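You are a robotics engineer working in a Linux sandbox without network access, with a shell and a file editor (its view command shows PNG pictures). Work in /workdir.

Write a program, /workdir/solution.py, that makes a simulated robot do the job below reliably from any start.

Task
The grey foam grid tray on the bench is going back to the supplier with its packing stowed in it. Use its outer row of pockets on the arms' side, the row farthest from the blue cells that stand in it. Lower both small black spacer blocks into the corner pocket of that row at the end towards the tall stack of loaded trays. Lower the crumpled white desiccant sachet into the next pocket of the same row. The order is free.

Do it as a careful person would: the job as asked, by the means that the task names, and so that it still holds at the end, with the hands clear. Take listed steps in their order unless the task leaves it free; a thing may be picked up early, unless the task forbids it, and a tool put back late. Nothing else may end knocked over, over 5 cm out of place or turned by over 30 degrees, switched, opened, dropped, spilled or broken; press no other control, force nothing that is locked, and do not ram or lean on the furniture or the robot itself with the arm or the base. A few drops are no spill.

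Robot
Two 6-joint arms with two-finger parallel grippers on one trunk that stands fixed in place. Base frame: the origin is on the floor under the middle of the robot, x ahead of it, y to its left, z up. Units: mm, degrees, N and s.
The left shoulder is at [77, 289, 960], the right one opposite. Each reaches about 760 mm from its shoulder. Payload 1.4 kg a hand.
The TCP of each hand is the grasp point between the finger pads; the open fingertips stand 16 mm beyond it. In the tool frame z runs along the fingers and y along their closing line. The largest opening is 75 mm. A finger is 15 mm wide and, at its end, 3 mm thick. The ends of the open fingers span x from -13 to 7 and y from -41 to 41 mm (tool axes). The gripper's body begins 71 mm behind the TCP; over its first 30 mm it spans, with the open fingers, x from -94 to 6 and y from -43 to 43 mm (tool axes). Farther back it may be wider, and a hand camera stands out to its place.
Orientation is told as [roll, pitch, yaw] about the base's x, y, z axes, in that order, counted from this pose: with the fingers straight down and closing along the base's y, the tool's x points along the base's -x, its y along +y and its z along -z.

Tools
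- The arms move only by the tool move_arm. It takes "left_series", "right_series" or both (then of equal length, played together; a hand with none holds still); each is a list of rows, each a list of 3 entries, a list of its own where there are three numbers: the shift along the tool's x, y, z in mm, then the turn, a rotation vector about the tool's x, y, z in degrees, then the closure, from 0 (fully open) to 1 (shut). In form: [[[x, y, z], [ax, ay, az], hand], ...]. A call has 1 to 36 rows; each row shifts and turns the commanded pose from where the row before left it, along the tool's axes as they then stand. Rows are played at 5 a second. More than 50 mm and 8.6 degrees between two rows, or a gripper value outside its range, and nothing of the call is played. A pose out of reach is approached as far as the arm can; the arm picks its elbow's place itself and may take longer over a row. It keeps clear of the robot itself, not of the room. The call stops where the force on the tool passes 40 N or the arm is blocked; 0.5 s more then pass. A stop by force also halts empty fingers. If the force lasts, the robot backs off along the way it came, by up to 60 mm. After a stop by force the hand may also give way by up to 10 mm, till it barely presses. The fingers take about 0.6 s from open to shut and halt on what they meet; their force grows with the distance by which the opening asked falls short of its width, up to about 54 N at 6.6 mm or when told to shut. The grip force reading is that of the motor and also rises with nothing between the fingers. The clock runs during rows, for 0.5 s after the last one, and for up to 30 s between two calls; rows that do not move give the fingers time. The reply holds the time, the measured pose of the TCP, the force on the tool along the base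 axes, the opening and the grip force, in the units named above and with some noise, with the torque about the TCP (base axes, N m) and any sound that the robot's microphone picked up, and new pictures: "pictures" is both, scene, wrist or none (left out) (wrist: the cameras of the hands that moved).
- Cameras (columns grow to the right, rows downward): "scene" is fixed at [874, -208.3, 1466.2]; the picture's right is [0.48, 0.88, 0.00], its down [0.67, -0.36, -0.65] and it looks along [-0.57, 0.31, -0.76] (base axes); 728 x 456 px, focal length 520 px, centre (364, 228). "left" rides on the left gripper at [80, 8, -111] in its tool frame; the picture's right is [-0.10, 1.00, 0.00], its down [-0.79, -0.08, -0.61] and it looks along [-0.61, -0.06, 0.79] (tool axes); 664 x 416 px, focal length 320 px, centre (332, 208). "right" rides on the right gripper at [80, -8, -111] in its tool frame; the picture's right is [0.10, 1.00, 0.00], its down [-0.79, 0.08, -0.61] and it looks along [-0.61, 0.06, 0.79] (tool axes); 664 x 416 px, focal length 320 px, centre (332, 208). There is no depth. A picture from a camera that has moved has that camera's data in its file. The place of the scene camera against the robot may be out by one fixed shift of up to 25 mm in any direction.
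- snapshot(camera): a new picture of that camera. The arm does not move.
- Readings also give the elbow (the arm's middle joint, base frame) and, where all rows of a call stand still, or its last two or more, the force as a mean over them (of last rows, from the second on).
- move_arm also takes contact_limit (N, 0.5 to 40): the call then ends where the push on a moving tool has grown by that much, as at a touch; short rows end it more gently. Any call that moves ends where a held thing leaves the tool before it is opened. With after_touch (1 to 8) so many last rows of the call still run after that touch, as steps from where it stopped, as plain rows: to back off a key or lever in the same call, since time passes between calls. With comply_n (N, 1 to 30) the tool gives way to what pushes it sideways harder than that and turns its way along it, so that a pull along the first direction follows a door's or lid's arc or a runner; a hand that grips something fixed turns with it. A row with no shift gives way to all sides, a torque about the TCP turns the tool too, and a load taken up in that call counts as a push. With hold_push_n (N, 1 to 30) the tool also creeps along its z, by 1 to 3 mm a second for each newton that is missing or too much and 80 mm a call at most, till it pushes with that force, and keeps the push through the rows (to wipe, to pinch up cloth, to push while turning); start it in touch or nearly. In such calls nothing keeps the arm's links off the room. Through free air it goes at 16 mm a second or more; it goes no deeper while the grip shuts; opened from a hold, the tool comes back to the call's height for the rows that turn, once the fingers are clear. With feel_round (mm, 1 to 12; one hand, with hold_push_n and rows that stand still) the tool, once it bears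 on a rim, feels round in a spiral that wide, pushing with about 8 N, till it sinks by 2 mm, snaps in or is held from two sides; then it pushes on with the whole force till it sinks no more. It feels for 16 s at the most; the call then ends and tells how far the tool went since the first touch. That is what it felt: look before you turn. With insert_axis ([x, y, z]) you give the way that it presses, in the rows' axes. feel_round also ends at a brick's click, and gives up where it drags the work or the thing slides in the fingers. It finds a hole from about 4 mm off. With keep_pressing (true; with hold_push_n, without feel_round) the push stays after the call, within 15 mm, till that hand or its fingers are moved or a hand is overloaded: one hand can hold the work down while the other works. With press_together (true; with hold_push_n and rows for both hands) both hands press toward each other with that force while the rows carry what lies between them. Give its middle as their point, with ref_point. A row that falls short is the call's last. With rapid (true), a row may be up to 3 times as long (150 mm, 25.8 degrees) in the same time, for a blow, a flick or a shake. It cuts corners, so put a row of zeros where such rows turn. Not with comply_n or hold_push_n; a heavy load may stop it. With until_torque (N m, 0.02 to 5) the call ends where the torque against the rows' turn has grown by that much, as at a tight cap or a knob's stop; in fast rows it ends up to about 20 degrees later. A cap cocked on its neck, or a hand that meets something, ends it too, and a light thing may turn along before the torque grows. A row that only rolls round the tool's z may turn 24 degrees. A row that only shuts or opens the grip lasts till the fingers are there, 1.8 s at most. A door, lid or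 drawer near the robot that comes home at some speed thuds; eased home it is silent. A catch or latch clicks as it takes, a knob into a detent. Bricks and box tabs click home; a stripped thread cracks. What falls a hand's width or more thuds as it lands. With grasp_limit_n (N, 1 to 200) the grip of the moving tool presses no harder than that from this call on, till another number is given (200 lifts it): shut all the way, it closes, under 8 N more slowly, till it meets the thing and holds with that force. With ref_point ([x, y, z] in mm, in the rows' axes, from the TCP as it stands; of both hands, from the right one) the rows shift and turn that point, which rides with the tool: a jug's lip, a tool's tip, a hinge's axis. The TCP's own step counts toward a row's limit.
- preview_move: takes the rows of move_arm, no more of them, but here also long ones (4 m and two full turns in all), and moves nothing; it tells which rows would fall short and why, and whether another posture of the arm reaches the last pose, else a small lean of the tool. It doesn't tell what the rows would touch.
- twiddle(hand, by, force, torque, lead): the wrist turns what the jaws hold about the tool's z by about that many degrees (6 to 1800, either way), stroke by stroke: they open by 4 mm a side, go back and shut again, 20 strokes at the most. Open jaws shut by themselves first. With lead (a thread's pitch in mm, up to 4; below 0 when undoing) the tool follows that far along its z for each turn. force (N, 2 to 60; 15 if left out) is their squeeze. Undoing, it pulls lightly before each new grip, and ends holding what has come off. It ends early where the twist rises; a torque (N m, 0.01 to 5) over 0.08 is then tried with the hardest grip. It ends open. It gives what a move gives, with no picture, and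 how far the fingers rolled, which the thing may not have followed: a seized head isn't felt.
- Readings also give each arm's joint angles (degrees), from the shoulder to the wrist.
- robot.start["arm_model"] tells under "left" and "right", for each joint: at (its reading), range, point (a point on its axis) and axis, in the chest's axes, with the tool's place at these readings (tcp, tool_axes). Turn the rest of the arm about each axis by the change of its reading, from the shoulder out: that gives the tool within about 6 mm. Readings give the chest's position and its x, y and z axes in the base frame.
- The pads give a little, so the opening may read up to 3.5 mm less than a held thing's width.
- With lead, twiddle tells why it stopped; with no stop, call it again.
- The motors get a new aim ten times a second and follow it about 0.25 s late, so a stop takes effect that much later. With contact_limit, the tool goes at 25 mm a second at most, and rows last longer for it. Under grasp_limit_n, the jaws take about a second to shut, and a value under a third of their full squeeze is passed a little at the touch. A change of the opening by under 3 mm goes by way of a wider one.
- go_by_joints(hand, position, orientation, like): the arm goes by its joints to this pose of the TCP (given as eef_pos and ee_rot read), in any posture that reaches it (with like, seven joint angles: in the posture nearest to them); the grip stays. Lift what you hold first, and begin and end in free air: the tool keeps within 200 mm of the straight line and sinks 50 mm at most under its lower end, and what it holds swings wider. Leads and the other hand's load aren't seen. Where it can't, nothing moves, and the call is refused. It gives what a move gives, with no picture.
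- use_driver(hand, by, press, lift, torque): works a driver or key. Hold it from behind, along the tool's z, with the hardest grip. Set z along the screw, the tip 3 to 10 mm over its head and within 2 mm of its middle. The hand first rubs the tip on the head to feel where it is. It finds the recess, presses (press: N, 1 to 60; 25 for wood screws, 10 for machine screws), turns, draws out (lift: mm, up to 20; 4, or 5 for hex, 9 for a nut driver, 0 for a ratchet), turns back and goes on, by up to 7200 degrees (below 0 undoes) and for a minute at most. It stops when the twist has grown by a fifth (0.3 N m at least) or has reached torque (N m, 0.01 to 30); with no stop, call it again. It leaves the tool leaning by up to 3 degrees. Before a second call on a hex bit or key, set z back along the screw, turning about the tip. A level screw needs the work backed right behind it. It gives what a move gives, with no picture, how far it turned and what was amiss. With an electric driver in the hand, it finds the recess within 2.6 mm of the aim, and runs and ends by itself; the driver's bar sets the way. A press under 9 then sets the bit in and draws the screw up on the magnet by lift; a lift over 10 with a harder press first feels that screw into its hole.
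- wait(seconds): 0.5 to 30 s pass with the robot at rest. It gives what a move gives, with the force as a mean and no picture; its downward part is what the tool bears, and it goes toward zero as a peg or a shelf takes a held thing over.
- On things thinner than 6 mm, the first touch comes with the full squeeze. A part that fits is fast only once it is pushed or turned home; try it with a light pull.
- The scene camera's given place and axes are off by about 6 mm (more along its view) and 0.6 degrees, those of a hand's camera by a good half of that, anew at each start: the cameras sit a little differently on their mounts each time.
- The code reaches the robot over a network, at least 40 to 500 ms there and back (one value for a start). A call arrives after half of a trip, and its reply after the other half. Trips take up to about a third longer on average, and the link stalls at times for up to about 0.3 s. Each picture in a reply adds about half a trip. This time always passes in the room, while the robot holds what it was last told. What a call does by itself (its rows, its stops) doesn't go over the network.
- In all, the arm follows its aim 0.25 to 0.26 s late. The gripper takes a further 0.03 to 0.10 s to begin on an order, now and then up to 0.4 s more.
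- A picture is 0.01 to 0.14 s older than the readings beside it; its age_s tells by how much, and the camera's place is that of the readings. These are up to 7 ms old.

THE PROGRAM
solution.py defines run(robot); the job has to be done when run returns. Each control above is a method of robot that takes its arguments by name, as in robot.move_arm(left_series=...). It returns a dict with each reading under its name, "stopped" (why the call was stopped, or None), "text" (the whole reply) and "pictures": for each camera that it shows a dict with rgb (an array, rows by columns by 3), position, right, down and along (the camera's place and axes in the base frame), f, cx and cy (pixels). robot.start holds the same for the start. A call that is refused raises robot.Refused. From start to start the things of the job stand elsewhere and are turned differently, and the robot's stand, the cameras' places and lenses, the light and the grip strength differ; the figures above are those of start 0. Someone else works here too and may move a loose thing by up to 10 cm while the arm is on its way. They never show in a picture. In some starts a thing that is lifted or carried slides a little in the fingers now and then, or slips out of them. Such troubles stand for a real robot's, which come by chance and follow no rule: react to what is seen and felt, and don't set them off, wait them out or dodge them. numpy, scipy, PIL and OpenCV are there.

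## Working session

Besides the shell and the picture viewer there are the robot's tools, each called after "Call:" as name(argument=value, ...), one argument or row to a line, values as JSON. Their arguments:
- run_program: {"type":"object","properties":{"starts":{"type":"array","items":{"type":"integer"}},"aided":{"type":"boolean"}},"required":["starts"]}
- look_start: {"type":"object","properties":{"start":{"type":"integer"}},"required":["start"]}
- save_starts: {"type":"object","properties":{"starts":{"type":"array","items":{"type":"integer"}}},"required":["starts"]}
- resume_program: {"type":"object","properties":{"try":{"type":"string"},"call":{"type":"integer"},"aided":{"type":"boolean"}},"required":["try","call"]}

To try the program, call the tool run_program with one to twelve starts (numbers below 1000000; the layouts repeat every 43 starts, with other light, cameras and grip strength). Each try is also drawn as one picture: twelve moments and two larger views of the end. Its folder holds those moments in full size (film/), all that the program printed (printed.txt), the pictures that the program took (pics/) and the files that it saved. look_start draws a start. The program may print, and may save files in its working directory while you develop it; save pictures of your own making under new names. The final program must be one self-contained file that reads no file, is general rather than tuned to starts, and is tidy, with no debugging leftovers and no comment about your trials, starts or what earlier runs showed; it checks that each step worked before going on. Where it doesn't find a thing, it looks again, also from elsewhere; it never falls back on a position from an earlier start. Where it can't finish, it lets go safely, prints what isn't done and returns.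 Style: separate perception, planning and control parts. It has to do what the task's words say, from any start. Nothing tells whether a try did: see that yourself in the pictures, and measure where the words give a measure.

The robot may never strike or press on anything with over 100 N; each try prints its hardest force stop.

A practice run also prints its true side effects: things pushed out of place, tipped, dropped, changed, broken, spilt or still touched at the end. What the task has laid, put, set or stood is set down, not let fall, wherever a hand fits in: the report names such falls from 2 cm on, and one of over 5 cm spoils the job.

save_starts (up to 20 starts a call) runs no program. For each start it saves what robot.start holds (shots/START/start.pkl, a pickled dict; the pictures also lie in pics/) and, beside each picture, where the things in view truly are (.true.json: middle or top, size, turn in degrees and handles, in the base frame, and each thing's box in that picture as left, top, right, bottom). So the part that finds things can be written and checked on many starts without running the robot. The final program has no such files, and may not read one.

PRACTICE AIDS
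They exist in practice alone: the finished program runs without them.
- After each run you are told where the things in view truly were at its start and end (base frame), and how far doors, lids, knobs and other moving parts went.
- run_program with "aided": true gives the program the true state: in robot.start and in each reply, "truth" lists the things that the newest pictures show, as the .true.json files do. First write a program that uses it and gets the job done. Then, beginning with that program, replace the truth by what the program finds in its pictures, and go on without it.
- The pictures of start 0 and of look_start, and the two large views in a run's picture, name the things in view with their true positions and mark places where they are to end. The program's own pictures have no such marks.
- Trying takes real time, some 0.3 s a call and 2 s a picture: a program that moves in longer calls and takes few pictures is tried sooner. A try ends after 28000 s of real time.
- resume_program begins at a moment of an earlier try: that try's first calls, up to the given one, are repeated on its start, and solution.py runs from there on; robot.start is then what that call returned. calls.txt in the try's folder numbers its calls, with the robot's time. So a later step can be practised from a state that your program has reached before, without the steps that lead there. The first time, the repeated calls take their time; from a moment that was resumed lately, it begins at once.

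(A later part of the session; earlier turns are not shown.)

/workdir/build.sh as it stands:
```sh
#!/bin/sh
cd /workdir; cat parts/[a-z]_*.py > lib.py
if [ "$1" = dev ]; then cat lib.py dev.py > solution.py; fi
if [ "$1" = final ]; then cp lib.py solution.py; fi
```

```bash
cd /workdir; cat parts/f_planning.py; cat slips.py
```

```text
# ======================================================================
# Planning
# ======================================================================

RELEASE_GAP = 7.0       # by how much the fingers open beyond a thing's width
WORST_PLAN = 80.0       # the cost from which a plan is not worth trying


def minimise(cost, low, high, guess=None, hopeless=np.inf):
    """Evolve a population inside bounds; `cost` takes one row for each variable."""
    low, high = np.array(low, float), np.array(high, float)
    random = np.random.default_rng(0)
    samples = random.uniform(low, high, (700, len(low)))
    if guess is not None:
        samples[:350] = np.clip(guess + random.normal(0, 0.04, (350, len(low))) * (high - low), low, high)
    costs = cost(*samples.T)
    for generation in range(32):
        order = np.argsort(costs)[:28]
        samples, costs = samples[order], costs[order]
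        if generation > 6 and costs[0] > hopeless * (1 + 60 * 0.75 ** generation):
            break
        parent, plus, minus = samples[random.integers(0, [[14], [28], [28]], (3, 160))]
        noise = random.normal(0, 0.07 * 0.9 ** generation, parent.shape) * (high - low)
        children = np.clip((parent + samples[:14].mean(0)) / 2 + 0.8 * (plus - minus) + noise, low, high)
        samples, costs = np.vstack([samples, children]), np.concatenate([costs, cost(*children.T)])
    return samples[costs.argmin()], float(costs.min())


def shortfall(value, wanted):
    return np.maximum(wanted - value, 0.0) ** 2


def box_distance(x, y, z, half):
    x, y, z = np.abs(x) - half[0], np.abs(y) - half[1], np.abs(z) - half[2]
    outside = np.sqrt(np.maximum(x, 0) ** 2 + np.maximum(y, 0) ** 2 + np.maximum(z, 0) ** 2)
    return outside + np.minimum(np.maximum(np.maximum(x, y), z), 0)


def tray_distance(x, y, z):
    """Signed distance from the foam."""
    half = np.float32([*TRAY_SIZE / 2, TRAY_HEIGHT / 2])
    middle = np.float32(TRAY_CORNER) + half[:2]
    distance = box_distance(x - middle[0], y - middle[1], z + half[2], half)
    pitch = np.float32(PITCH)
    pocket = [v - np.maximum(np.round(v / step), 0) * step for v, step in zip((x, y), pitch)]
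    slot = [v - centre for v, centre in zip((x, y), np.float32(SLOT_CENTRE))]
    for (u, v), size, depth in ((pocket, POCKET_HALF, POCKET_DEPTH), (slot, SLOT_HALF, SLOT_DEPTH)):
        wall = np.minimum(float(size[0]) - np.abs(u), float(size[1]) - np.abs(v))
        cavity = np.where(wall > 0, np.hypot(wall, np.maximum(z, 0)), wall)
        distance = np.maximum(distance, np.minimum(cavity, z + depth))
    return distance


def clearance(points, things, radii=0.0):
    """The least distance of each set of spheres from the tray, the bench and the things."""
    points = np.ascontiguousarray(np.moveaxis(points, -1, 0), np.float32)
    distance = np.minimum(tray_distance(*points), points[2] + TRAY_HEIGHT)
    for thing in things:
        local = np.tensordot(np.float32(thing.pose.R.T), points, 1)
        origin = np.float32(thing.pose.p @ thing.pose.R)
        distance = np.minimum(distance, box_distance(*map(np.subtract, local, origin), np.float32(thing.half)))
    return (distance - radii).min(-1)


def hand_spheres(mount):
    """Spheres that outline a shut hand: middle, radius, and the way each moves as it opens."""
    rows = []
    for s in (-1, 1):
        for z in np.linspace(FINGER_PROFILE[0, 0], FINGER_PROFILE[-1, 0], 9):
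            thick, back = (np.interp(-z, -FINGER_PROFILE[:, 0], FINGER_PROFILE[:, k]) for k in (1, 2))
            across = np.linspace(back - 2, FINGER_FRONT, 2 + int((FINGER_FRONT - back) / 14))
            rows += [(x, s * thick, z, 0, s) for x in across]
            rows += [(x, 0, z, 0, s) for x, lowest in ((back, -10), (FINGER_FRONT, -30)) if z > lowest]
        rows += [(x, s * 38, -81, 11, 0) for x in np.linspace(-86, -2, 6)]
    rows += [(x, y, -81, 11, 0) for x in (-86, -2) for y in (-19, 0, 19)]
    rows += [(-43, 0, z, 33, 0) for z in (-115, -166)]
    camera = mount.apply([0.0, 0.0, -11.0])
    rows += [(*camera, 13, 0)] + [(*corner, 2, 0) for corner in camera + box_corners(9.5) @ mount.R.T]
    rows += [(part * camera[0], part * camera[1], -120, 8, 0) for part in (0.15, 0.35, 0.55, 0.75)]
    table = np.array(rows, float)
    return table[:, :3], np.float32(table[:, 3]), np.outer(table[:, 4], [0, 0.5, 0])


def body_points(thing):
    """Points all over a thing, in its own frame."""
    return (np.array(list(np.ndindex(3, 3, 3))) - 1) * thing.half * thing.kind.taper


def room_cost(room, wanted):
    """Cost of the tightest of several clearances (rows), each with the room wanted there."""
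    wanted = np.reshape(wanted, (-1, 1))
    return (shortfall(room, wanted) + shortfall(room, 2 * wanted) / 30).max(0)


@dataclass
class Target:
    """The stretch along x in which a thing's middle may end; better from `best_from` on."""

    low: float
    high: float
    y: float = 0.0
    floor: float = -POCKET_DEPTH
    best_from: float = -np.inf


NEXT_POCKET = Target(-28.0, 28.0, y=PITCH[1])
FAR_END = Target(24.0, 48.0, best_from=38.0)        # of the corner pocket, to leave room for the second block
SIDE_RIM = Target(-70.0, 30.0, y=-65.0, floor=0.0)  # where a block is set down for a better grip


@dataclass
class Pick:
    opening: float
    hover: Pose
    grasp: Pose
    lifted: Pose
    held: Pose          # the thing in the tool frame

    def shift(self, offset):
        self.hover, self.grasp, self.lifted = (pose.shifted(offset) for pose in (self.hover, self.grasp, self.lifted))


@dataclass
class Place:
    above: Pose
    release: Pose
    rest: Pose          # of the thing


@dataclass
class Transfer:
    """One arm's way of taking a thing to a target."""

    side: str
    thing: Thing        # with its x pointing away from the hand
    target: Target
    pick: Pick
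    variables: np.ndarray
    cost: float
    known: Thing = None     # the same thing as the job has it on record


class Planner:
    """Finds tool poses, in the tray frame, that one arm can reach with room round the hand."""

    CARRY_HEIGHT = 28.0     # of a carried thing's underside over the rim
    LOOKOUT = 80.0 * UP     # from the hover to where the camera has a good view of the tray
    PICK_LOW, PICK_HIGH = (-35, -25, 3, -15, -10, 0), (35, 25, 14, 20, 40, 0.6)
    PLACE_LOW, PLACE_HIGH = (-6, -18, -26, -14, -10), (6, 18, 26, 14, 25)

    def __init__(self, side, locator, mount):
        self.side, self.locator, self.mount = side, locator, mount
        self.kinematics = Kinematics(side)
        self.spheres = hand_spheres(mount)

    def joints(self, tool):
        return self.kinematics.joints(self.locator.tray_pose() @ tool)

    def reach_cost(self, *tools):
        """Cost of coming near the end of the arm's range, the robot's beam or the other arm."""
        tools = self.locator.tray_pose() @ stack_poses(tools)
        slack = self.kinematics.joints(tools)[1]
        for part, radius in ((self.mount.p, 35.0), (Kinematics.WRIST_CENTRE, 55.0)):
            mirrored = (tools.p + turn(tools.R, part)) * [1.0, -SIDE_SIGN[self.side], 1.0]
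            for middle, half in (BEAM, PARKED_ARM):
                slack = np.minimum(slack, box_distance(*np.moveaxis(mirrored - middle, -1, 0), half) - radius)
        return (2.0 * shortfall(slack, 7.0) + shortfall(slack, 25.0) / 300).max(0)

    def hand_room(self, tool, opening, things, shifts=np.zeros((1, 1, 3))):
        """Clearance of the hand at a batch of poses, one row for each shift of them."""
        middles, radii, spread = self.spheres
        points = tool.apply(middles + np.multiply.outer(opening, spread))
        return clearance(points + shifts[:, :, None], things, radii)

    def sight_cost(self, tool, thing):
        """Cost of a thing lying near the top of the hand's picture, or its near half behind the tray."""
        camera = tool @ self.mount
        seen = (camera.inverse() @ thing.pose).p
        point = thing.pose.apply(thing.half * [-0.5, 0.0, 0.0])
        ray = camera.p - point
        at_rim = point + ray * np.clip((-8.0 - point[2]) / ray[..., 2:], 0, 1)
        hidden = shortfall(clearance(at_rim[:, None], ()), 10.0) / 10
        return hidden + 300 * shortfall(seen[..., 1] / seen[..., 2], -0.46)

    def pick(self, thing, along, over, tilt, twist, lean, gap, slant, lift_slant, drift):
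        """The poses of a grasp; the thing turns into line with the fingers as they shut."""
        aligned = thing.pose @ Pose(np.zeros(3), attitude(twist, 0.0, lean))
        in_thing = Pose(np.stack([along, 0 * along, over], -1), attitude(0.0, tilt) @ FINGERS_DOWN)
        grasp = aligned @ in_thing
        back, up = (turn(aligned.R, attitude(0.0, angle)[..., 2]) for angle in (tilt - slant, lift_slant))
        up = up + np.multiply.outer(drift, [0.0, 1.0, 0.0])         # away from the bench's edge
        retreat = np.clip((45.0 - grasp.p[..., 2]) / np.maximum(back[..., 2], 0.1), 95.0, 170.0)
        underside = aligned.p[..., 2] - np.abs(aligned.R[..., 2, :]) @ (thing.half * thing.kind.taper)
        rise = (self.CARRY_HEIGHT - underside) / np.maximum(up[..., 2], 0.1)
        width = 2 * thing.half[1] / np.cos(np.radians(twist)) + 20 * np.abs(np.tan(np.radians(twist)))
        return Pick(np.minimum(width + 2 * gap, FULL_OPENING), grasp.shifted(back * retreat[..., None]), grasp,
                    grasp.shifted(up * rise[..., None]), in_thing.inverse())

    def pick_cost(self, thing, others, pick, along, over, tilt, twist, lean, _gap, slant, lift_slant, drift):
        approach = np.multiply.outer([0.0, 0.14, 0.32, 0.6, 1.0], pick.hover.p - pick.grasp.p)
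        lift = np.multiply.outer([0.15, 0.35, 0.55, 0.75], pick.lifted.p - pick.grasp.p)
        body = (pick.grasp @ pick.held).apply(body_points(thing))
        cost = self.reach_cost(pick.hover.shifted(self.LOOKOUT), pick.hover, pick.grasp, pick.lifted)
        cost += room_cost(self.hand_room(pick.grasp, pick.opening, [thing, *others], approach), [5, 6, 7, 9, 16])
        cost += room_cost(self.hand_room(pick.grasp, 2 * thing.half[1], others, lift[:3]), [5, 7, 9])
        cost += room_cost(clearance(body + lift[:, :, None], others), [1, 4, 6, 8])
        cost += self.sight_cost(pick.hover, thing)
        tip = np.stack([along + 15 * np.sin(np.radians(tilt)), over - 15 * np.cos(np.radians(tilt))])
        if thing.kind is BLOCK:         # enough of the pads on its sides
            depth = thing.half[2] - tip[1] - thing.half[1] * np.abs(np.sin(np.radians(lean)))
            overlap = thing.half[0] - np.abs(tip[0]) - thing.half[1] * np.abs(np.tan(np.radians(twist)))
            cost += shortfall(depth, 12.0) + shortfall(depth, 16.0) / 15
            cost += shortfall(overlap, 18.0) + shortfall(overlap, 26.0) / 30 + (along / 20) ** 2
        else:                           # the pads near its thickest part
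            cost += (np.hypot(*(tip + [along, over]) / 2) / 14) ** 4
        cost += 3.0 * (drift - 0.6 * (thing.pose.p[2] < -POCKET_DEPTH)) ** 2
        return cost + (twist ** 2 + lean ** 2) / 70 + (slant ** 2 + lift_slant ** 2) / 600

    def place(self, thing, held, target, x, y, yaw, pitch, lean, slant):
        """The poses of setting a held thing down at its target."""
        axes = attitude(yaw, pitch, lean)
        height = np.abs(axes[..., 2, :]) @ (thing.half * thing.kind.taper)
        rest = Pose(np.stack([x, target.y + y, target.floor + height], -1), axes)
        release = rest @ held.inverse()
        up = attitude(0.0, slant)[..., 2]
        return Place(release.shifted(up * (self.CARRY_HEIGHT - target.floor) / up[..., 2:]), release, rest)

    def place_cost(self, thing, held, target, others, x, y, yaw, pitch, lean, slant):
        place = self.place(thing, held, target, x, y, yaw, pitch, lean, slant)
        descent = np.multiply.outer([0.0, 0.3, 0.65, 1.0], place.above.p - place.release.p)
        body = place.rest.apply(body_points(thing))
        body[..., 2] = np.maximum(body[..., 2], target.floor + 2 * thing.kind.play)
        hand = self.hand_room(place.release, 2 * thing.half[1] + RELEASE_GAP, others, descent[[0, 1, 3]])
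        cost = self.reach_cost(place.above, place.release) + room_cost(hand, [4, 5, 15])
        cost += room_cost(clearance(body + descent[:3, :, None], others), thing.kind.play)
        cost += shortfall(x, target.best_from) / 12 + y ** 2 / 20
        return cost + (yaw ** 2 + pitch ** 2 + lean ** 2) / 70 + slant ** 2 / 300

    def transfer(self, thing, target, others, hopeless):
        """The best grasp, chosen together with the way of setting down that it allows."""
        def cost(*variables):
            picking, placing = variables[:9], variables[9:]
            pick = self.pick(thing, *picking)
            return (self.pick_cost(thing, others, pick, *picking)
                    + self.place_cost(thing, pick.held, target, others, *placing))

        best, total = minimise(cost, (*thing.kind.grip_low, *self.PICK_LOW, target.low, *self.PLACE_LOW),
                               (*thing.kind.grip_high, *self.PICK_HIGH, target.high, *self.PLACE_HIGH),
                               hopeless=hopeless)
        return Transfer(self.side, thing, target, self.pick(thing, *best[:9]), best, total)

    def setting_down(self, transfer, held, others):
        """The best way of setting down for the hold as it turned out."""
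        thing, target = transfer.thing, transfer.target
        best, _ = minimise(lambda *placing: self.place_cost(thing, held, target, others, *placing),
                           (target.low, *self.PLACE_LOW), (target.high, *self.PLACE_HIGH), transfer.variables[9:])
        return self.place(thing, held, target, *best)

    def viewpoint(self, point, distance, things):
        """Cost and tool pose for looking down at a point, just past the fingertips."""
        ranges, yaw, tilt = (grid.ravel() for grid in np.meshgrid(
            distance * np.geomspace(0.7, 2.0, 10), np.arange(-60.0, 61.0, 10.0), np.arange(-10.0, 61.0, 5.0)))
        axes = attitude(yaw, tilt) @ FINGERS_DOWN
        in_tool = self.mount.apply(ranges[:, None] * unit(np.array([0.0, -0.34, 1.0])))
        tools = Pose(point - turn(axes, in_tool), axes)
        costs = 5 * self.reach_cost(tools) + room_cost(self.hand_room(tools, FULL_OPENING, things), 40) / 4
        costs += shortfall(tools.p[:, 2], 60.0) / 10 + (8 * np.log(ranges / distance)) ** 2
        around = point + np.array([(x, y, 0.0) for x in (-20, 20) for y in (-20, 20)])
        costs += [4.0 * hidden_by_tray(around, eye).sum() for eye in (tools @ self.mount).p]
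        costs += (yaw / 15) ** 2 + (tilt / 10) ** 2
        return float(costs.min()), tools[costs.argmin()]

    def arch(self, start, goal, opening, things, load=None):
        """By how many degrees the shoulder should rise in mid-way for a clear path between poses."""
        first, last = self.joints(start)[0], self.joints(goal)[0]
        part = np.linspace(0, 1, 25)
        heights, costs = (0, 2, 4, 7, 10, 14, 20, 28), []
        for height in heights:
            tools = self.locator.tray_pose().inverse() @ self.kinematics.chain(arched(first, last, height, part))[0]
            room = self.hand_room(tools, opening, things)[0]
            if load is not None:
                room = np.minimum(room, clearance((tools @ load.pose).apply(body_points(load)), things))
            wanted = np.minimum(32.0, np.minimum(room[0] + 60 * part, room[-1] + 60 * (1 - part)))
            costs.append(shortfall(room, wanted).max() + height)
        return heights[int(np.argmin(costs))]


def arched(first, last, height, part):
    """Joint angles part of the way between two postures, with the shoulder raised in between."""
    angles = first + (last - first) * part[:, None]
    angles[:, 1] -= height * np.sin(np.pi * part)
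    return angles


def free_stretch(block):
    """The stretch of the corner pocket that a block in it leaves for the other's middle, or None."""
    extent = np.abs(block.pose.R[0]) @ block.half + BLOCK_HALF[0]
    end = POCKET_HALF[0] - BLOCK_HALF[0]
    x = block.pose.p[0]
    low, high = (-end, x - extent) if x > 0 else (x + extent, end)
    return Target(low, high) if high - low > 4 else None


def tasks(things):
    """The things that can be moved next, each with a target and a handicap; the sachet comes first."""
    loose = [thing for thing in things if not thing.stowed()]
    found = [(thing, NEXT_POCKET, 0.0) for thing in loose if thing.kind is SACHET]
    later = 45.0 if found else 0.0
    blocks = [thing for thing in loose if thing.kind is BLOCK]
    stowed = [thing for thing in things if thing.kind is BLOCK and thing.stowed()]
    target = free_stretch(stowed[0]) if stowed else FAR_END
    if blocks and target is None:
        blocks, target = stowed, FAR_END
    found += [(block, target, later) for block in blocks]
    return found + [(block, SIDE_RIM, later + 9.0) for block in blocks if block.pose.p[2] < 0]


def next_transfer(planners, things, failures):
    """The easiest next transfer by either arm, or None; what has failed before counts as harder."""
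    best, least = None, np.inf
    for thing, target, handicap in tasks(things):
        others = [other for other in things if other is not thing]
        for planner in planners.values():
            extra = handicap + 8.0 * sum(
                (failed.side, failed.target.floor) == (planner.side, target.floor)
                and np.linalg.norm(failed.thing.pose.p - thing.pose.p) < 25 for failed in failures)
            for turned in thing.half_turns():
                limit = min(least - extra, WORST_PLAN)
                if limit > 0 and turned.pose.R[0, 0] > -0.75:
                    option = planner.transfer(turned, target, others, limit)
                    if option.cost < limit:
                        best, least = option, option.cost + extra
                        best.known = thing
    return best
import glob,re
for f in sorted(glob.glob('runs/*/log.txt')):
    L=[re.sub(r' +',' ',l.strip()) for l in open(f)]
    for i,l in enumerate(L):
        if l.startswith('STOP') and 'left the tool' in l or l.startswith('Setback') and 'no longer' in l:
            pl=[x for x in L[:i] if x.startswith('PLAN')][-1]; sh=[x for x in L[:i] if x.startswith('shut')][-1]
            nxt=[x for x in L[i:] if x.startswith('PLAN')]
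            print(f[5:-8],sh,'|',l[l.find(' at '):],'|',[x for x in L[i:i+3] if 'SOUND' in x])
            print('     from',re.search(r"'(spacer|desicc).*?q",pl).group(0),pl[pl.rfind(') ['):][:50])
            if nxt and 'None' not in nxt[0]: print('     then',re.search(r"'(spacer|desicc).*?q",nxt[0]).group(0))
```

```bash
cd /workdir; ./build.sh dev; python3 slips.py 2>&1 | tail -50; ls runs/021_start47 runs/021_start47/film
```

```text
     from 'spacer [ 30.3 -251.7 -85. ] yaw -69 up 1.0 half [17.5 13.5] q ) [-6. 11. 33. 4. 4. 9. 8. 0. 0. 41. -1. -1. -4. -
     then 'spacer [ 25.3 -240.7 -83.1] yaw 113 up 1.0 half [17.5 13.5] q
019_start0 shut 35.0 15.8 |  at [-73.7 -56.6 55.1] | []
     from 'spacer [-60.3 -65. 15.1] yaw -2 up 1.0 half [17.5 13.5] q ) [-8. 11. 22. -1. -2. 11. -4. 6. 0. 50. 1. 0. -0.
     then 'spacer [-69.8 -57.1 16.3] yaw -5 up 1.0 half [17.5 13.5] q
019_start24 shut 35.2 16.4 |  at [ 93.5 -133.6 -5.8] | []
     from 'spacer [ 102.6 -145. -84.1] yaw 6 up 1.0 half [17.5 13.5] q ) [-5. 12. 26. -0. 3. 10. 7. 5. 0. 38. -0. -1. 3. 
     then 'spacer [-152.9 -180.2 -80.6] yaw -0 up 1.0 half [13.5 17.5] q
019_start25 shut 36.1 18.8 |  at [ 13.5 -258.4 -17.7] | []
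     from 'spacer [ 23.9 -286.8 -84.1] yaw 36 up 1.0 half [17.5 13.5] q ) [ -8. 13. 15. -2. -8. 10. -6. 4. 0. -42. -1. 1. 
     then 'spacer [ 8.6 -256.1 -83. ] yaw 0 up 1.0 half [17.5 13.5] q
019_start4 shut 35.3 16.1 |  at [ 64.8 -165. -9.6] | []
     from 'spacer [ 65.2 -180.5 -82.9] yaw -42 up 1.0 half [17.5 13.5] q ) [ 1. 12. 22. 2. 3. 11. -6. 1. 0. -41. 1. 1. 2. 2
     then 'spacer [ 98.9 -172.6 -84. ] yaw 114 up 1.0 half [17.5 13.5] q
019_start4 shut 36.7 16.1 |  at [ 93.9 -160.9 -39.4] | []
     from 'spacer [ 98.9 -172.6 -84. ] yaw 114 up 1.0 half [17.5 13.5] q ) [ 2. 13. 16. -2. -9. 10. 1. 3. 0. -41. 3. -1. 5.
     then 'spacer [ 92.9 -168.4 -82.3] yaw -68 up 1.0 half [17.5 13.5] q
020_start56 shut 35.6 19.2 |  at [ -96.5 -144.7 -5.2] | []
     from 'spacer [-105.8 -147.5 -83. ] yaw -43 up 1.0 half [17.5 13.5] q ) [ 4. 10. 21. -0. 5. 9. 4. -9. 0. -70. -0. -0. 4.
     then 'spacer [ -83.1 -142.3 -83.2] yaw -40 up 1.0 half [17.5 13.5] q
020_start56 shut 37.4 16.8 |  at [ 62.6 -135. -2.3] | []
     from 'spacer [ 83.1 -144.4 -83.9] yaw -29 up 1.0 half [17.5 13.5] q ) [-13. 10. 41. 16. 12. 6. 9. 7. 0. -42. 1. 1. -7.
     then 'spacer [ 76.3 -123.2 -83.3] yaw -27 up 1.0 half [17.5 13.5] q
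021_start47 shut 34.6 16.3 |  at [ -99.1 -219.8 -3.5] | []
     from 'spacer [ -94. -252.5 -82.9] yaw -32 up 1.0 half [17.5 13.5] q ) [-6. 13. 17. 0. 0. 12. 1. 1. 0. 38. -1. 1. -5. -
     then 'spacer [ -96.5 -219.5 -83.4] yaw -4 up 1.0 half [17.5 13.5] q
021_start49 shut 36.7 15.9 |  at [-118.3 -269.3 -47.6] | []
     from 'spacer [-101.8 -284. -84.2] yaw 21 up 1.0 half [17.5 13.5] q ) [-8. 12. 28. -5. -6. 11. -6. 5. 1. 39. 2. -2. -7
     then 'spacer [-108.9 -273.8 -83.4] yaw 18 up 1.0 half [17.5 13.5] q
021_start55 shut 35.3 16.0 |  at [ -83.9 -205.4 -48.3] | []
     from 'spacer [ -80. -228. -82.3] yaw -116 up 1.0 half [17.5 13.5] q ) [-8. 12. 16. 1. 4. 13. 1. 6. 0. 40. 0. -1. -6. 1
     then 'spacer [ 56.1 -189.6 -82.3] yaw -83 up 1.0 half [17.5 13.5] q
021_start55 shut 35.3 16.0 |  at [ -84.2 -205.5 -48.3] | []
     from 'spacer [ -80. -228. -82.3] yaw -116 up 1.0 half [17.5 13.5] q ) [-8. 12. 16. 1. 4. 13. 1. 6. 0. 40. 0. -1. -6. 1
     then 'spacer [ 56.1 -189.6 -82.3] yaw -83 up 1.0 half [17.5 13.5] q
021_start55 shut 34.4 16.5 |  at [ -78.5 -190. -15.3] | []
     from 'spacer [ -80.6 -215.9 -83.5] yaw 65 up 1.0 half [17.5 13.5] q ) [ 0. 14. 27. -0. 0. 12. -3. 2. 1. -43. 3. -0. 11
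     then 'spacer [ -74.2 -204. -83.9] yaw 40 up 1.0 half [17.5 13.5] q
021_start62 shut 34.8 16.2 |  at [ -52.2 -269.9 -45.2] | []
     from 'spacer [ -46.4 -297.4 -82.7] yaw -85 up 1.0 half [17.5 13.5] q ) [-9. 12. 28. 1. 0. 14. -1. 2. 1. 39. -1. 3. -7. 
     then 'spacer [ 98.2 -233.5 -84.1] yaw -42 up 1.0 half [17.5 13.5] q
021_start62 shut 34.8 16.2 |  at [ -52.6 -270.2 -45.2] | []
     from 'spacer [ -46.4 -297.4 -82.7] yaw -85 up 1.0 half [17.5 13.5] q ) [-9. 12. 28. 1. 0. 14. -1. 2. 1. 39. -1. 3. -7. 
     then 'spacer [ 98.2 -233.5 -84.1] yaw -42 up 1.0 half [17.5 13.5] q
021_start62 shut 35.1 16.4 |  at [ 85.3 -204.6 -5.7] | []
     from 'spacer [ 98.2 -233.5 -84.1] yaw -42 up 1.0 half [17.5 13.5] q ) [-12. 11. 40. 5. 0. 12. 6. -3. 0. 40. -1. 3. -9.
     then 'spacer [ -51.7 -283.5 -81.9] yaw 95 up 1.0 half [17.5 13.5] q
021_start62 shut 34.8 15.9 |  at [ 83.9 -166.9 -71.7] | []
     from 'spacer [ 87.1 -161.4 -79.9] yaw 122 up 1.0 half [13.5 17.5] q ) [ -3. 13. 32. -10. -17. 13. 6. 7. 0. -42. 1. 2. 
     then 'spacer [ 90.2 -161.8 -80.1] yaw -66 up 1.0 half [13.5 17.5] q
runs/021_start47:
calls.txt
film
film.png
log.pkl
log.txt
pics
printed.txt
solution.py

runs/021_start47/film:
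00_0s.png
01_18s.png
02_43s.png
03_66s.png
04_88s.png
05_114s.png
06_141s.png
07_179s.png
08_218s.png
09_272s.png
10_340s.png
11_389s.png
```

View /workdir/runs/021_start47/film.png

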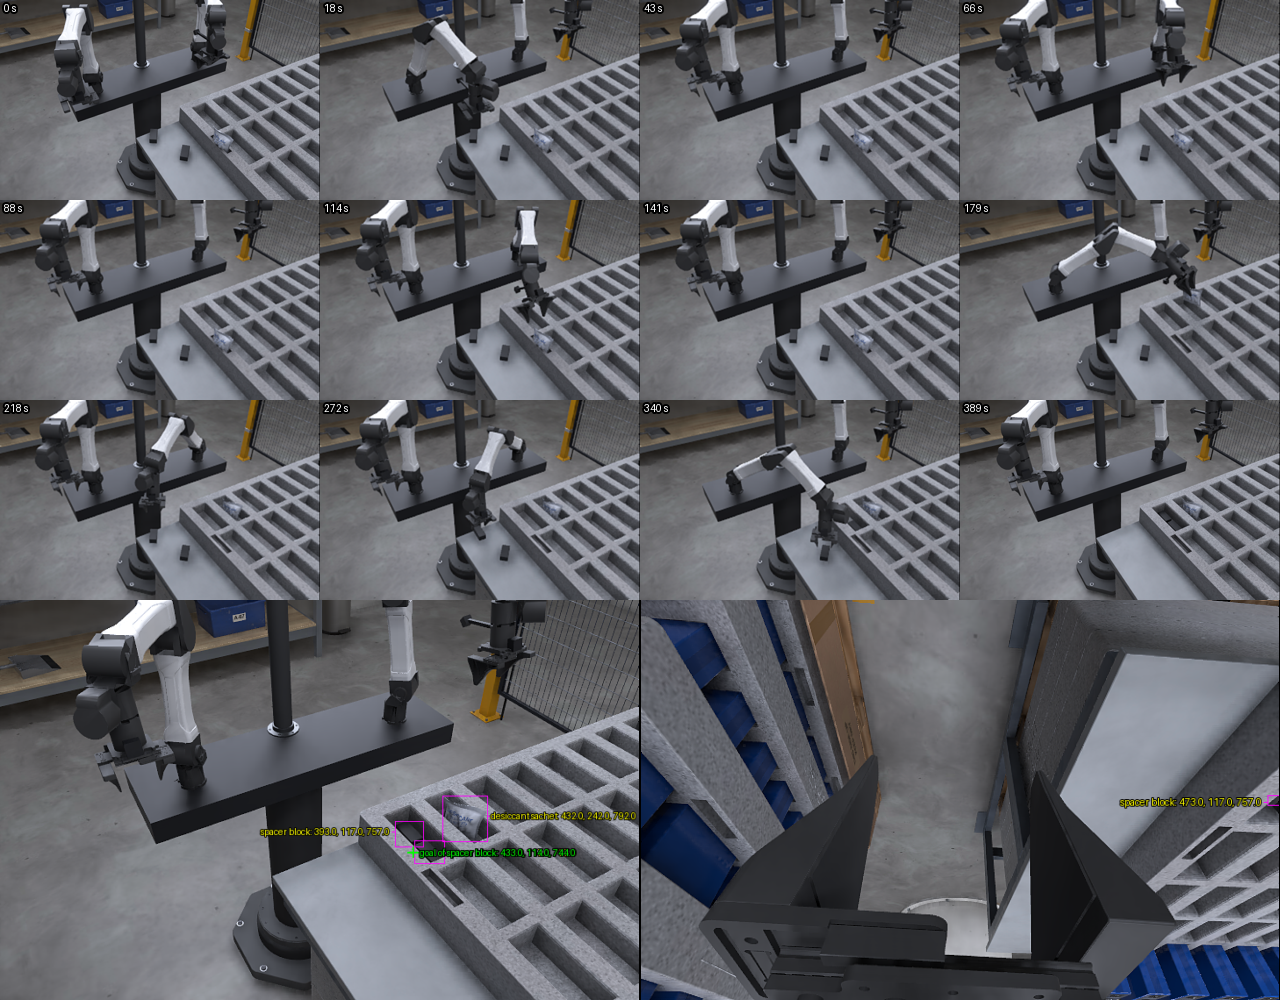

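Call:
run_program(
  starts=[47,60,64,65,66,67,68,69,71,72,73,74],
  aided=true,
)

```text
start 47: the program ran to its end; ended at 214 s after 129 calls; force stops 0; side effects: none; picture: runs/022_start47/film.png
truly, at the start (base frame, mm): spacer block middle [342.0, -137.0, 713.0], turned -122.0 degrees; front row eighth pocket top [433.0, 114.0, 744.0], turned -90.0 degrees; spacer block middle [501.0, -64.0, 713.0], turned -132.0 degrees; desiccant sachet middle [592.0, 48.0, 827.0], turned -90.0 degrees; front row seventh pocket top [433.0, 239.0, 744.0], turned -90.0 degrees
truly, at the end (base frame, mm): spacer block middle [474.0, 115.0, 757.0], turned -89.0 degrees; front row eighth pocket top [433.0, 114.0, 744.0], turned -90.0 degrees; spacer block middle [394.0, 117.0, 757.0], turned -91.0 degrees; desiccant sachet middle [434.0, 241.0, 792.0], turned -90.0 degrees; front row seventh pocket top [433.0, 239.0, 744.0], turned -90.0 degrees
All stowed.
cpu 12 looks 23

start 60: the program ran to its end; ended at 234 s after 120 calls; force stops 0; side effects: none; picture: runs/022_start60/film.png
truly, at the start (base frame, mm): spacer block middle [372.0, -131.0, 713.0], turned -116.0 degrees; front row eighth pocket top [433.0, 121.0, 744.0], turned -90.0 degrees; spacer block middle [474.0, -155.0, 713.0], turned -119.0 degrees; desiccant sachet middle [592.0, 55.0, 827.0], turned -90.0 degrees; front row seventh pocket top [433.0, 246.0, 744.0], turned -90.0 degrees
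truly, at the end (base frame, mm): spacer block middle [479.0, 123.0, 757.0], turned -89.0 degrees; front row eighth pocket top [433.0, 121.0, 744.0], turned -90.0 degrees; spacer block middle [394.0, 122.0, 757.0], turned -89.0 degrees; desiccant sachet middle [429.0, 251.0, 792.0], turned -92.0 degrees; front row seventh pocket top [433.0, 246.0, 744.0], turned -90.0 degrees
All stowed.
cpu 12 looks 20

start 64: the program ran to its end; ended at 257 s after 157 calls; force stops 0; side effects: none; picture: runs/022_start64/film.png
truly, at the start (base frame, mm): spacer block middle [333.0, -103.0, 713.0], turned -106.0 degrees; front row eighth pocket top [433.0, 125.0, 744.0], turned -90.0 degrees; spacer block middle [411.0, -103.0, 713.0], turned -12.0 degrees; desiccant sachet middle [592.0, 58.0, 827.0], turned -90.0 degrees; front row seventh pocket top [433.0, 249.0, 744.0], turned -90.0 degrees
truly, at the end (base frame, mm): spacer block middle [475.0, 127.0, 757.0], turned -90.0 degrees; front row eighth pocket top [433.0, 125.0, 744.0], turned -90.0 degrees; spacer block middle [394.0, 126.0, 757.0], turned -90.0 degrees; desiccant sachet middle [440.0, 249.0, 792.0], turned -88.0 degrees; front row seventh pocket top [433.0, 249.0, 744.0], turned -90.0 degrees
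Setback: the spacer block is not where it was
All stowed.
cpu 18 looks 31

start 65: the program ran to its end; ended at 216 s after 123 calls; force stops 0; side effects: none; picture: runs/022_start65/film.png
truly, at the start (base frame, mm): spacer block middle [471.0, -123.0, 713.0], turned -1.0 degrees; front row eighth pocket top [532.0, 13.0, 744.0], turned -90.0 degrees; spacer block middle [566.0, -127.0, 713.0], turned -135.0 degrees; desiccant sachet middle [691.0, -53.0, 827.0], turned -90.0 degrees; front row seventh pocket top [532.0, 138.0, 744.0], turned -90.0 degrees
truly, at the end (base frame, mm): spacer block middle [575.0, 21.0, 757.0], turned -86.0 degrees; front row eighth pocket top [532.0, 13.0, 744.0], turned -90.0 degrees; spacer block middle [496.0, 16.0, 757.0], turned -88.0 degrees; desiccant sachet middle [531.0, 134.0, 792.0], turned -90.0 degrees; front row seventh pocket top [532.0, 138.0, 744.0], turned -90.0 degrees
All stowed.
cpu 13 looks 20

start 66: the program ran to its end; ended at 238 s after 121 calls; force stops 0; side effects: none; picture: runs/022_start66/film.png
truly, at the start (base frame, mm): spacer block middle [451.0, -191.0, 713.0], turned -86.0 degrees; front row eighth pocket top [533.0, 100.0, 744.0], turned -90.0 degrees; spacer block middle [554.0, -90.0, 713.0], turned 112.0 degrees; desiccant sachet middle [692.0, 34.0, 827.0], turned -90.0 degrees; front row seventh pocket top [533.0, 225.0, 744.0], turned -90.0 degrees
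truly, at the end (base frame, mm): spacer block middle [582.0, 102.0, 757.0], turned -87.0 degrees; front row eighth pocket top [533.0, 100.0, 744.0], turned -90.0 degrees; spacer block middle [496.0, 105.0, 757.0], turned 105.0 degrees; desiccant sachet middle [526.0, 231.0, 792.0], turned -92.0 degrees; front row seventh pocket top [533.0, 225.0, 744.0], turned -90.0 degrees
All stowed.
cpu 11 looks 20

start 67: the program ran to its end; ended at 193 s after 116 calls; force stops 0; side effects: none; picture: runs/022_start67/film.png
truly, at the start (base frame, mm): spacer block middle [416.0, -83.0, 713.0], turned 17.0 degrees; front row eighth pocket top [453.0, 63.0, 744.0], turned -90.0 degrees; spacer block middle [558.0, -80.0, 713.0], turned -84.0 degrees; desiccant sachet middle [612.0, -3.0, 827.0], turned -90.0 degrees; front row seventh pocket top [453.0, 188.0, 744.0], turned -90.0 degrees
truly, at the end (base frame, mm): spacer block middle [413.0, 64.0, 757.0], turned 90.0 degrees; front row eighth pocket top [453.0, 63.0, 744.0], turned -90.0 degrees; spacer block middle [496.0, 66.0, 757.0], turned -89.0 degrees; desiccant sachet middle [455.0, 187.0, 792.0], turned -89.0 degrees; front row seventh pocket top [453.0, 188.0, 744.0], turned -90.0 degrees
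All stowed.
cpu 12 looks 19

start 68: the program ran to its end; ended at 485 s after 244 calls; force stops 0; side effects: none; picture: runs/022_start68/film.png
truly, at the start (base frame, mm): spacer block middle [368.0, -57.0, 713.0], turned -56.0 degrees; front row eighth pocket top [433.0, 239.0, 744.0], turned -90.0 degrees; spacer block middle [463.0, -41.0, 713.0], turned 126.0 degrees; desiccant sachet middle [592.0, 173.0, 827.0], turned -90.0 degrees; front row seventh pocket top [433.0, 364.0, 744.0], turned -90.0 degrees
truly, at the end (base frame, mm): spacer block middle [394.0, 240.0, 757.0], turned -88.0 degrees; front row eighth pocket top [433.0, 239.0, 744.0], turned -90.0 degrees; spacer block middle [475.0, 239.0, 757.0], turned 90.0 degrees; desiccant sachet middle [435.0, 366.0, 792.0], turned -87.0 degrees; front row seventh pocket top [433.0, 364.0, 744.0], turned -90.0 degrees
Setback: stopped in row 4 (left hand): the held thing left the tool; the commanded pose is now the measured one
Setback: stopped in row 1 (left hand): the held thing left the tool; the commanded pose is now the measured one
Setback: the spacer block is not where it was
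Setback: stopped in row 2 (left hand): the held thing left the tool; the commanded pose is now the measured one
Setback: stopped in row 5 (right hand): the held thing left the tool; the commanded pose is now the measured one
All stowed.
cpu 25 looks 42

start 69: the program ran to its end; ended at 202 s after 117 calls; force stops 0; side effects: none; picture: runs/022_start69/film.png
truly, at the start (base frame, mm): spacer block middle [447.0, -178.0, 713.0], turned -32.0 degrees; front row eighth pocket top [592.0, -37.0, 744.0], turned -90.0 degrees; spacer block middle [573.0, -181.0, 713.0], turned -119.0 degrees; desiccant sachet middle [751.0, -103.0, 827.0], turned -90.0 degrees; front row seventh pocket top [592.0, 88.0, 744.0], turned -90.0 degrees
truly, at the end (base frame, mm): spacer block middle [637.0, -34.0, 757.0], turned -93.0 degrees; front row eighth pocket top [592.0, -37.0, 744.0], turned -90.0 degrees; spacer block middle [555.0, -34.0, 757.0], turned -90.0 degrees; desiccant sachet middle [590.0, 88.0, 792.0], turned -90.0 degrees
All stowed.
cpu 10 looks 20

start 71: the program ran to its end; ended at 232 s after 121 calls; force stops 0; side effects: none; picture: runs/022_start71/film.png
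truly, at the start (base frame, mm): spacer block middle [479.0, -67.0, 713.0], turned 78.0 degrees; front row eighth pocket top [531.0, 64.0, 744.0], turned -90.0 degrees; spacer block middle [588.0, -90.0, 713.0], turned -90.0 degrees; desiccant sachet middle [690.0, -3.0, 827.0], turned -90.0 degrees; front row seventh pocket top [531.0, 188.0, 744.0], turned -90.0 degrees
truly, at the end (base frame, mm): spacer block middle [493.0, 66.0, 757.0], turned 89.0 degrees; front row eighth pocket top [531.0, 64.0, 744.0], turned -90.0 degrees; spacer block middle [575.0, 71.0, 757.0], turned -85.0 degrees; desiccant sachet middle [530.0, 186.0, 792.0], turned -91.0 degrees; front row seventh pocket top [531.0, 188.0, 744.0], turned -90.0 degrees
All stowed.
cpu 11 looks 20

start 72: the program ran to its end; ended at 210 s after 122 calls; force stops 0; side effects: none; picture: runs/022_start72/film.png
truly, at the start (base frame, mm): spacer block middle [333.0, -36.0, 713.0], turned 126.0 degrees; front row eighth pocket top [433.0, 108.0, 744.0], turned -90.0 degrees; spacer block middle [489.0, -97.0, 713.0], turned 89.0 degrees; desiccant sachet middle [592.0, 42.0, 827.0], turned -90.0 degrees; front row seventh pocket top [433.0, 233.0, 744.0], turned -90.0 degrees
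truly, at the end (base frame, mm): spacer block middle [393.0, 110.0, 757.0], turned 87.0 degrees; front row eighth pocket top [433.0, 108.0, 744.0], turned -90.0 degrees; spacer block middle [474.0, 107.0, 757.0], turned 92.0 degrees; desiccant sachet middle [424.0, 233.0, 792.0], turned -82.0 degrees; front row seventh pocket top [433.0, 233.0, 744.0], turned -90.0 degrees
All stowed.
cpu 13 looks 21

start 73: the program ran to its end; ended at 314 s after 195 calls; force stops 0; side effects: none; picture: runs/022_start73/film.png
truly, at the start (base frame, mm): spacer block middle [410.0, -112.0, 713.0], turned 99.0 degrees; front row eighth pocket top [550.0, 13.0, 744.0], turned -90.0 degrees; spacer block middle [578.0, -131.0, 713.0], turned -126.0 degrees; desiccant sachet middle [709.0, -53.0, 827.0], turned -90.0 degrees; front row seventh pocket top [550.0, 138.0, 744.0], turned -90.0 degrees
truly, at the end (base frame, mm): spacer block middle [512.0, 14.0, 757.0], turned 90.0 degrees; front row eighth pocket top [550.0, 13.0, 744.0], turned -90.0 degrees; spacer block middle [590.0, 17.0, 757.0], turned -93.0 degrees; desiccant sachet middle [539.0, 140.0, 792.0], turned -90.0 degrees
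Setback: the spacer block is not where it was
Setback: stopped in row 5 (right hand): the held thing left the tool; the commanded pose is now the measured one
All stowed.
cpu 20 looks 36

start 74: the program ran to its end; ended at 217 s after 118 calls; force stops 0; side effects: none; picture: runs/022_start74/film.png
truly, at the start (base frame, mm): spacer block middle [416.0, -101.0, 713.0], turned 1.0 degrees; front row eighth pocket top [533.0, 144.0, 744.0], turned -90.0 degrees; spacer block middle [602.0, -109.0, 713.0], turned 77.0 degrees; desiccant sachet middle [692.0, 78.0, 827.0], turned -90.0 degrees; front row seventh pocket top [533.0, 269.0, 744.0], turned -90.0 degrees
truly, at the end (base frame, mm): spacer block middle [575.0, 146.0, 757.0], turned 91.0 degrees; front row eighth pocket top [533.0, 144.0, 744.0], turned -90.0 degrees; spacer block middle [492.0, 147.0, 757.0], turned 91.0 degrees; desiccant sachet middle [525.0, 272.0, 792.0], turned -92.0 degrees; front row seventh pocket top [533.0, 269.0, 744.0], turned -90.0 degrees
All stowed.
cpu 12 looks 19
```

```bash
cd /workdir; for d in runs/022_*; do echo "== $d: $(grep -c Setback $d/log.txt) setbacks; sachet: $(grep -E 'refind|close|found' $d/log.txt | grep desicc | sed -E 's/ *(refind|close|found) *(NONE)?.* q ([-0-9.]+).*/\1\2:\3/' | tr '\n' ' ')"; done; grep -v "slide\|fix\|travel" runs/022_start68/log.txt | cut -c1-170 | sed -n 18,110p
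```

```text
== runs/022_start47: 0 setbacks; sachet: found:0.55 found:0.73 refind:0.65 close:0.65 close:0.65 refindNONE:0.00 refind:0.73 refind:0.75 
== runs/022_start60: 0 setbacks; sachet: found:0.93 close:0.93 close:0.93 refind:0.57 refind:0.97 
== runs/022_start64: 1 setbacks; sachet: found:0.79 refind:0.89 close:0.89 close:0.89 refind:0.76 refind:0.86 
== runs/022_start65: 0 setbacks; sachet: found:1.07 close:1.07 close:1.07 refind:0.58 refind:0.86 
== runs/022_start66: 0 setbacks; sachet: found:0.54 found:0.99 close:0.99 close:0.99 refind:0.54 refind:0.89 
== runs/022_start67: 0 setbacks; sachet: found:0.82 close:0.82 close:0.82 refind:0.79 refind:0.93 
== runs/022_start68: 5 setbacks; sachet: found:0.96 close:0.96 close:0.96 found:1.04 close:1.04 close:1.04 refind:0.72 refind:0.83 
== runs/022_start69: 0 setbacks; sachet: found:1.05 close:1.05 close:1.05 refind:0.81 refind:0.81 
== runs/022_start71: 0 setbacks; sachet: found:1.14 close:1.14 close:1.14 refind:0.72 refind:0.80 
== runs/022_start72: 0 setbacks; sachet: found:0.99 close:0.99 close:0.99 refind:0.73 refind:0.68 
== runs/022_start73: 2 setbacks; sachet: found:1.09 close:1.09 close:1.09 refind:0.70 refind:0.89 
== runs/022_start74: 0 setbacks; sachet: found:0.96 close:0.96 close:0.96 refind:0.90 refind:0.86 
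      STOP stopped in row 1 (left hand): the held thing left the tool; the commanded pose is now the measured one F [0.2, -0.7, 0.4] op 0.0 at [156.5 -67.8  76.2]
Setback: stopped in row 1 (left hand): the held thing left the tool; the commanded pose is now the measured one
   look 6 left
   found ['desicc [159.  -66.5  28.5] yaw 0 up 1.0 half [25.  47.5] q 1.04'] 0.0s
PLAN ('left', 'desicc [159.  -66.5  28.5] yaw 0 up 1.0 half [25.  47.5] q 1.04', 4.5, -54.0) [-6. 17. 31.  0.  0. 13.  2.  0.  0.  6. -0. -0. -1. -1.  1.] 0.7s
   look 7 left
   look 8 left
   close desicc [159.  -66.5  28.5] yaw 0 up 1.0 half [25.  47.5] q 1.04 moved [0. 0. 0.]
   look 9 left
   close desicc [159.  -66.5  28.5] yaw 0 up 1.0 half [25.  47.5] q 1.04 moved [0. 0. 0.]
   shut 24.1 14.0
   place [  3.5 124.6  -5.1] [ 0.1  1.6 -0.1]
   look 10 left
   in hand [0. 0. 0. 0. 0. 0.] q 0.00
   place [  3.5 124.6  -5.1] [ 0.1  1.6 -0.1]
   open 57.0 57.4
   look 11 left
   refind desicc [  4.8 125.4  -6.5] yaw -0 up 1.0 half [25.  47.5] q 0.72 moved [0. 0. 0.]
PLAN ('left', 'spacer [ -66.4 -298.4  -85. ] yaw 34 up 1.0 half [17.5 13.5] q 0.88', 1.5, -54.0) [-4. 13.  5.  1. -4. 12.  0.  2.  0. 38. -0. -0. -4. -0.  2.] 1.4s
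   look 12 left
   look 13 left
   refind NONE spacer [ -66.4 -298.4  -85. ] yaw 34 up 1.0 half [17.5 13.5] q 0.88 moved None
   close NONE spacer [ -66.4 -298.4  -85. ] yaw 34 up 1.0 half [17.5 13.5] q 0.88 moved None
Setback: the spacer block is not where it was
   look 14 left
   refind spacer [ -67.9 -301.2  -83.4] yaw 34 up 1.0 half [17.5 13.5] q 0.88 moved [-1.6 -2.9  1.6]
PLAN ('left', 'spacer [  26.5 -283.9  -83.7] yaw 36 up 1.0 half [17.5 13.5] q 0.81', 3.1, -54.0) [ -5.  13.  14.  -3.  -7.  11. -10.  -1.   0.  38.  -1.   1.  -5.  -1.   
   look 15 left
   look 16 left
   refind spacer [  26.8 -285.3  -82.7] yaw 37 up 1.0 half [17.5 13.5] q 1.00 moved [ 0.2 -1.4  1. ]
   close spacer [  26.8 -285.3  -82.7] yaw 37 up 1.0 half [17.5 13.5] q 1.00 moved [ 0.2 -1.4  1. ]
   look 17 left
   close spacer [  25.5 -285.6  -81.8] yaw 37 up 1.0 half [17.5 13.5] q 0.95 moved [-1.2 -0.3  1. ]
   shut 34.7 18.7
      STOP stopped in row 2 (left hand): the held thing left the tool; the commanded pose is now the measured one F [-2.1, 1.8, -0.1] op 0.0 at [  19.6 -274.4  -41.4]
Setback: stopped in row 2 (left hand): the held thing left the tool; the commanded pose is now the measured one
   look 18 left
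   found ['spacer [  23.6 -275.8  -83.8] yaw 50 up 1.0 half [17.5 13.5] q 0.98'] 1.0s
   look 19 left
   refind spacer [  25.8 -275.5  -83.8] yaw 51 up 1.0 half [17.5 13.5] q 1.00 moved [2.2 0.3 0. ]
PLAN ('right', 'spacer [  25.8 -275.5  -83.8] yaw 51 up 1.0 half [17.5 13.5] q 1.00', 0.2, 0.0) [ -2.   9.  44.  -0.  -0.  10.   2.   1.   1. -53.  -0.   1.   1.   1.  -0
   STOCK right
   look 20 right
   look 21 right
   refind spacer [  24.7 -276.3  -84.6] yaw 51 up 1.0 half [17.5 13.5] q 1.00 moved [-1.1 -0.9 -0.8]
   close spacer [  24.7 -276.3  -84.6] yaw 51 up 1.0 half [17.5 13.5] q 1.00 moved [-1.1 -0.9 -0.8]
   look 22 right
   close spacer [  24.2 -274.1  -84. ] yaw 51 up 1.0 half [17.5 13.5] q 1.00 moved [-0.5  2.3  0.6]
   shut 34.7 19.9
      STOP stopped in row 5 (right hand): the held thing left the tool; the commanded pose is now the measured one F [1.3, -1.2, 0.5] op 0.0 at [  27.2 -243.6  -21.7]
Setback: stopped in row 5 (right hand): the held thing left the tool; the commanded pose is now the measured one
   look 23 right
   found ['spacer [  21.2 -233.2  -84.3] yaw 60 up 1.0 half [17.5 13.5] q 0.98'] 1.0s
   look 24 right
   refind spacer [  20.3 -233.1  -84.2] yaw 59 up 1.0 half [17.5 13.5] q 0.94 moved [-0.9  0.1  0.1]
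PLAN ('left', 'spacer [  20.3 -233.1  -84.2] yaw 59 up 1.0 half [17.5 13.5] q 0.94', 1.9, -54.0) [ 1. 13. -4.  1. -6. 11. -2.  1.  1. 41. -1. -0.  4. -1. -1.] 1.9s
   STOCK left
   look 25 left
   look 26 left
   refind spacer [  23.7 -236.7  -83.9] yaw 61 up 1.0 half [17.5 13.5] q 0.82 moved [ 3.5 -3.6  0.3]
   close spacer [  23.7 -236.7  -83.9] yaw 61 up 1.0 half [17.5 13.5] q 0.82 moved [ 3.5 -3.6  0.3]
   look 27 left
   close spacer [  22.7 -237.1  -81.3] yaw 61 up 1.0 half [17.5 13.5] q 0.94 moved [-1.1 -0.4  2.6]
   shut 35.0 17.0
   place [ 39.4   0.4 -38.1] [ 0.3 -3.8  0. ]
   look 28 left
   in hand [ 1.7  1.6 -1.9 -0.2  0.9  1.9] q 0.70
   place [ 40.2  -1.1 -37.7] [-3.  -3.2 -1.9]
   open 42.0 42.0
   look 29 left
   refind spacer [ 39.1  -0.6 -40.5] yaw 0 up 1.0 half [17.5 13.5] q 0.56 moved [0.1 1.3 0. ]
PLAN ('right', 'spacer [ -67.9 -301.2  -83.4] yaw 34 up 1.0 half [17.5 13.5] q 0.88', 0.5, 0.0) [ -1.  10.  36.   1.   0.  11.   9.  -1.   1. -70.  -0.   1.   2.   3.   1
   look 30 right
   look 31 right
   refind spacer [ -68.9 -298.   -83.8] yaw 34 up 1.0 half [17.5 13.5] q 1.00 moved [-1.   3.3 -0.5]
   close spacer [ -68.9 -298.   -83.8] yaw 34 up 1.0 half [17.5 13.5] q 1.00 moved [-1.   3.3 -0.5]
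   look 32 right
   close spacer [ -69.1 -296.   -84.5] yaw 34 up 1.0 half [17.5 13.5] q 1.00 moved [-0.2  2.  -0.6]
   shut 34.9 19.4
   place [-70.  -65.2  15.4] [ 3.  -1.7  1.4]
   look 33 right
   in hand [ 2.6  0.1 -0.9  0.3 -1.8  0.1] q 0.84
   place [-70.  -65.3  15.9] [ 3.6 -2.1  1.4]
   open 42.0 42.6
   look 34 left
   refind spacer [-67.5 -64.9  14.8] yaw 2 up 1.0 half [17.5 13.5] q 0.82 moved [ 1.8 -0.2  1.3]
PLAN ('left', 'spacer [-67.5 -64.9  14.8] yaw 2 up 1.0 half [17.5 13.5] q 0.82', 1.1, -54.0) [ -2.  13.  11.  -0.   0.  13.  -2.   2.   0. -42.  -1.   0.  -5.  -1.  -2.] 
   look 35 left
   look 36 left
   refind spacer [-68.9 -65.5  18. ] yaw 2 up 1.0 half [17.5 13.5] q 0.87 moved [-1.4 -0.6  3.2]
   close spacer [-68.9 -65.5  18. ] yaw 2 up 1.0 half [17.5 13.5] q 0.87 moved [-1.4 -0.6  3.2]
   look 37 left
   close spacer [-69.2 -65.8  18.4] yaw 2 up 1.0 half [17.5 13.5] q 1.00 moved [-0.3 -0.3  0.4]
```

```bash
cd /workdir; cat sb.py; df -h /workdir | tail -1; du -sh runs; cat runs/022_start68/printed.txt
```

```text
import sys,re
before=int(sys.argv[1]); after=int(sys.argv[2])
for d in sys.argv[3:]:
    L=[l.rstrip() for l in open(f'runs/{d}/log.txt') if not re.match(r'\s+(look|fix|close spacer)',l)]
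    print('=====',d); last=-1
    for i,l in enumerate(L):
        if l.startswith('Setback') and 'not where' not in l:
            pl=[x for x in L[:i] if x.startswith('PLAN')][-1]; print(re.sub(r' +',' ',pl)[:200])
            for k in range(max(i-before,last+1),min(i+after+1,len(L))): print(re.sub(r' +',' ',L[k])[:170]); last=k
            print('--')
/dev/vda        252G  6.2G   76G   8% /
4.4G	runs
Setback: stopped in row 4 (left hand): the held thing left the tool; the commanded pose is now the measured one
Setback: stopped in row 1 (left hand): the held thing left the tool; the commanded pose is now the measured one
Setback: the spacer block is not where it was
Setback: stopped in row 2 (left hand): the held thing left the tool; the commanded pose is now the measured one
Setback: stopped in row 5 (right hand): the held thing left the tool; the commanded pose is now the measured one
All stowed.
cpu 25 looks 42
```

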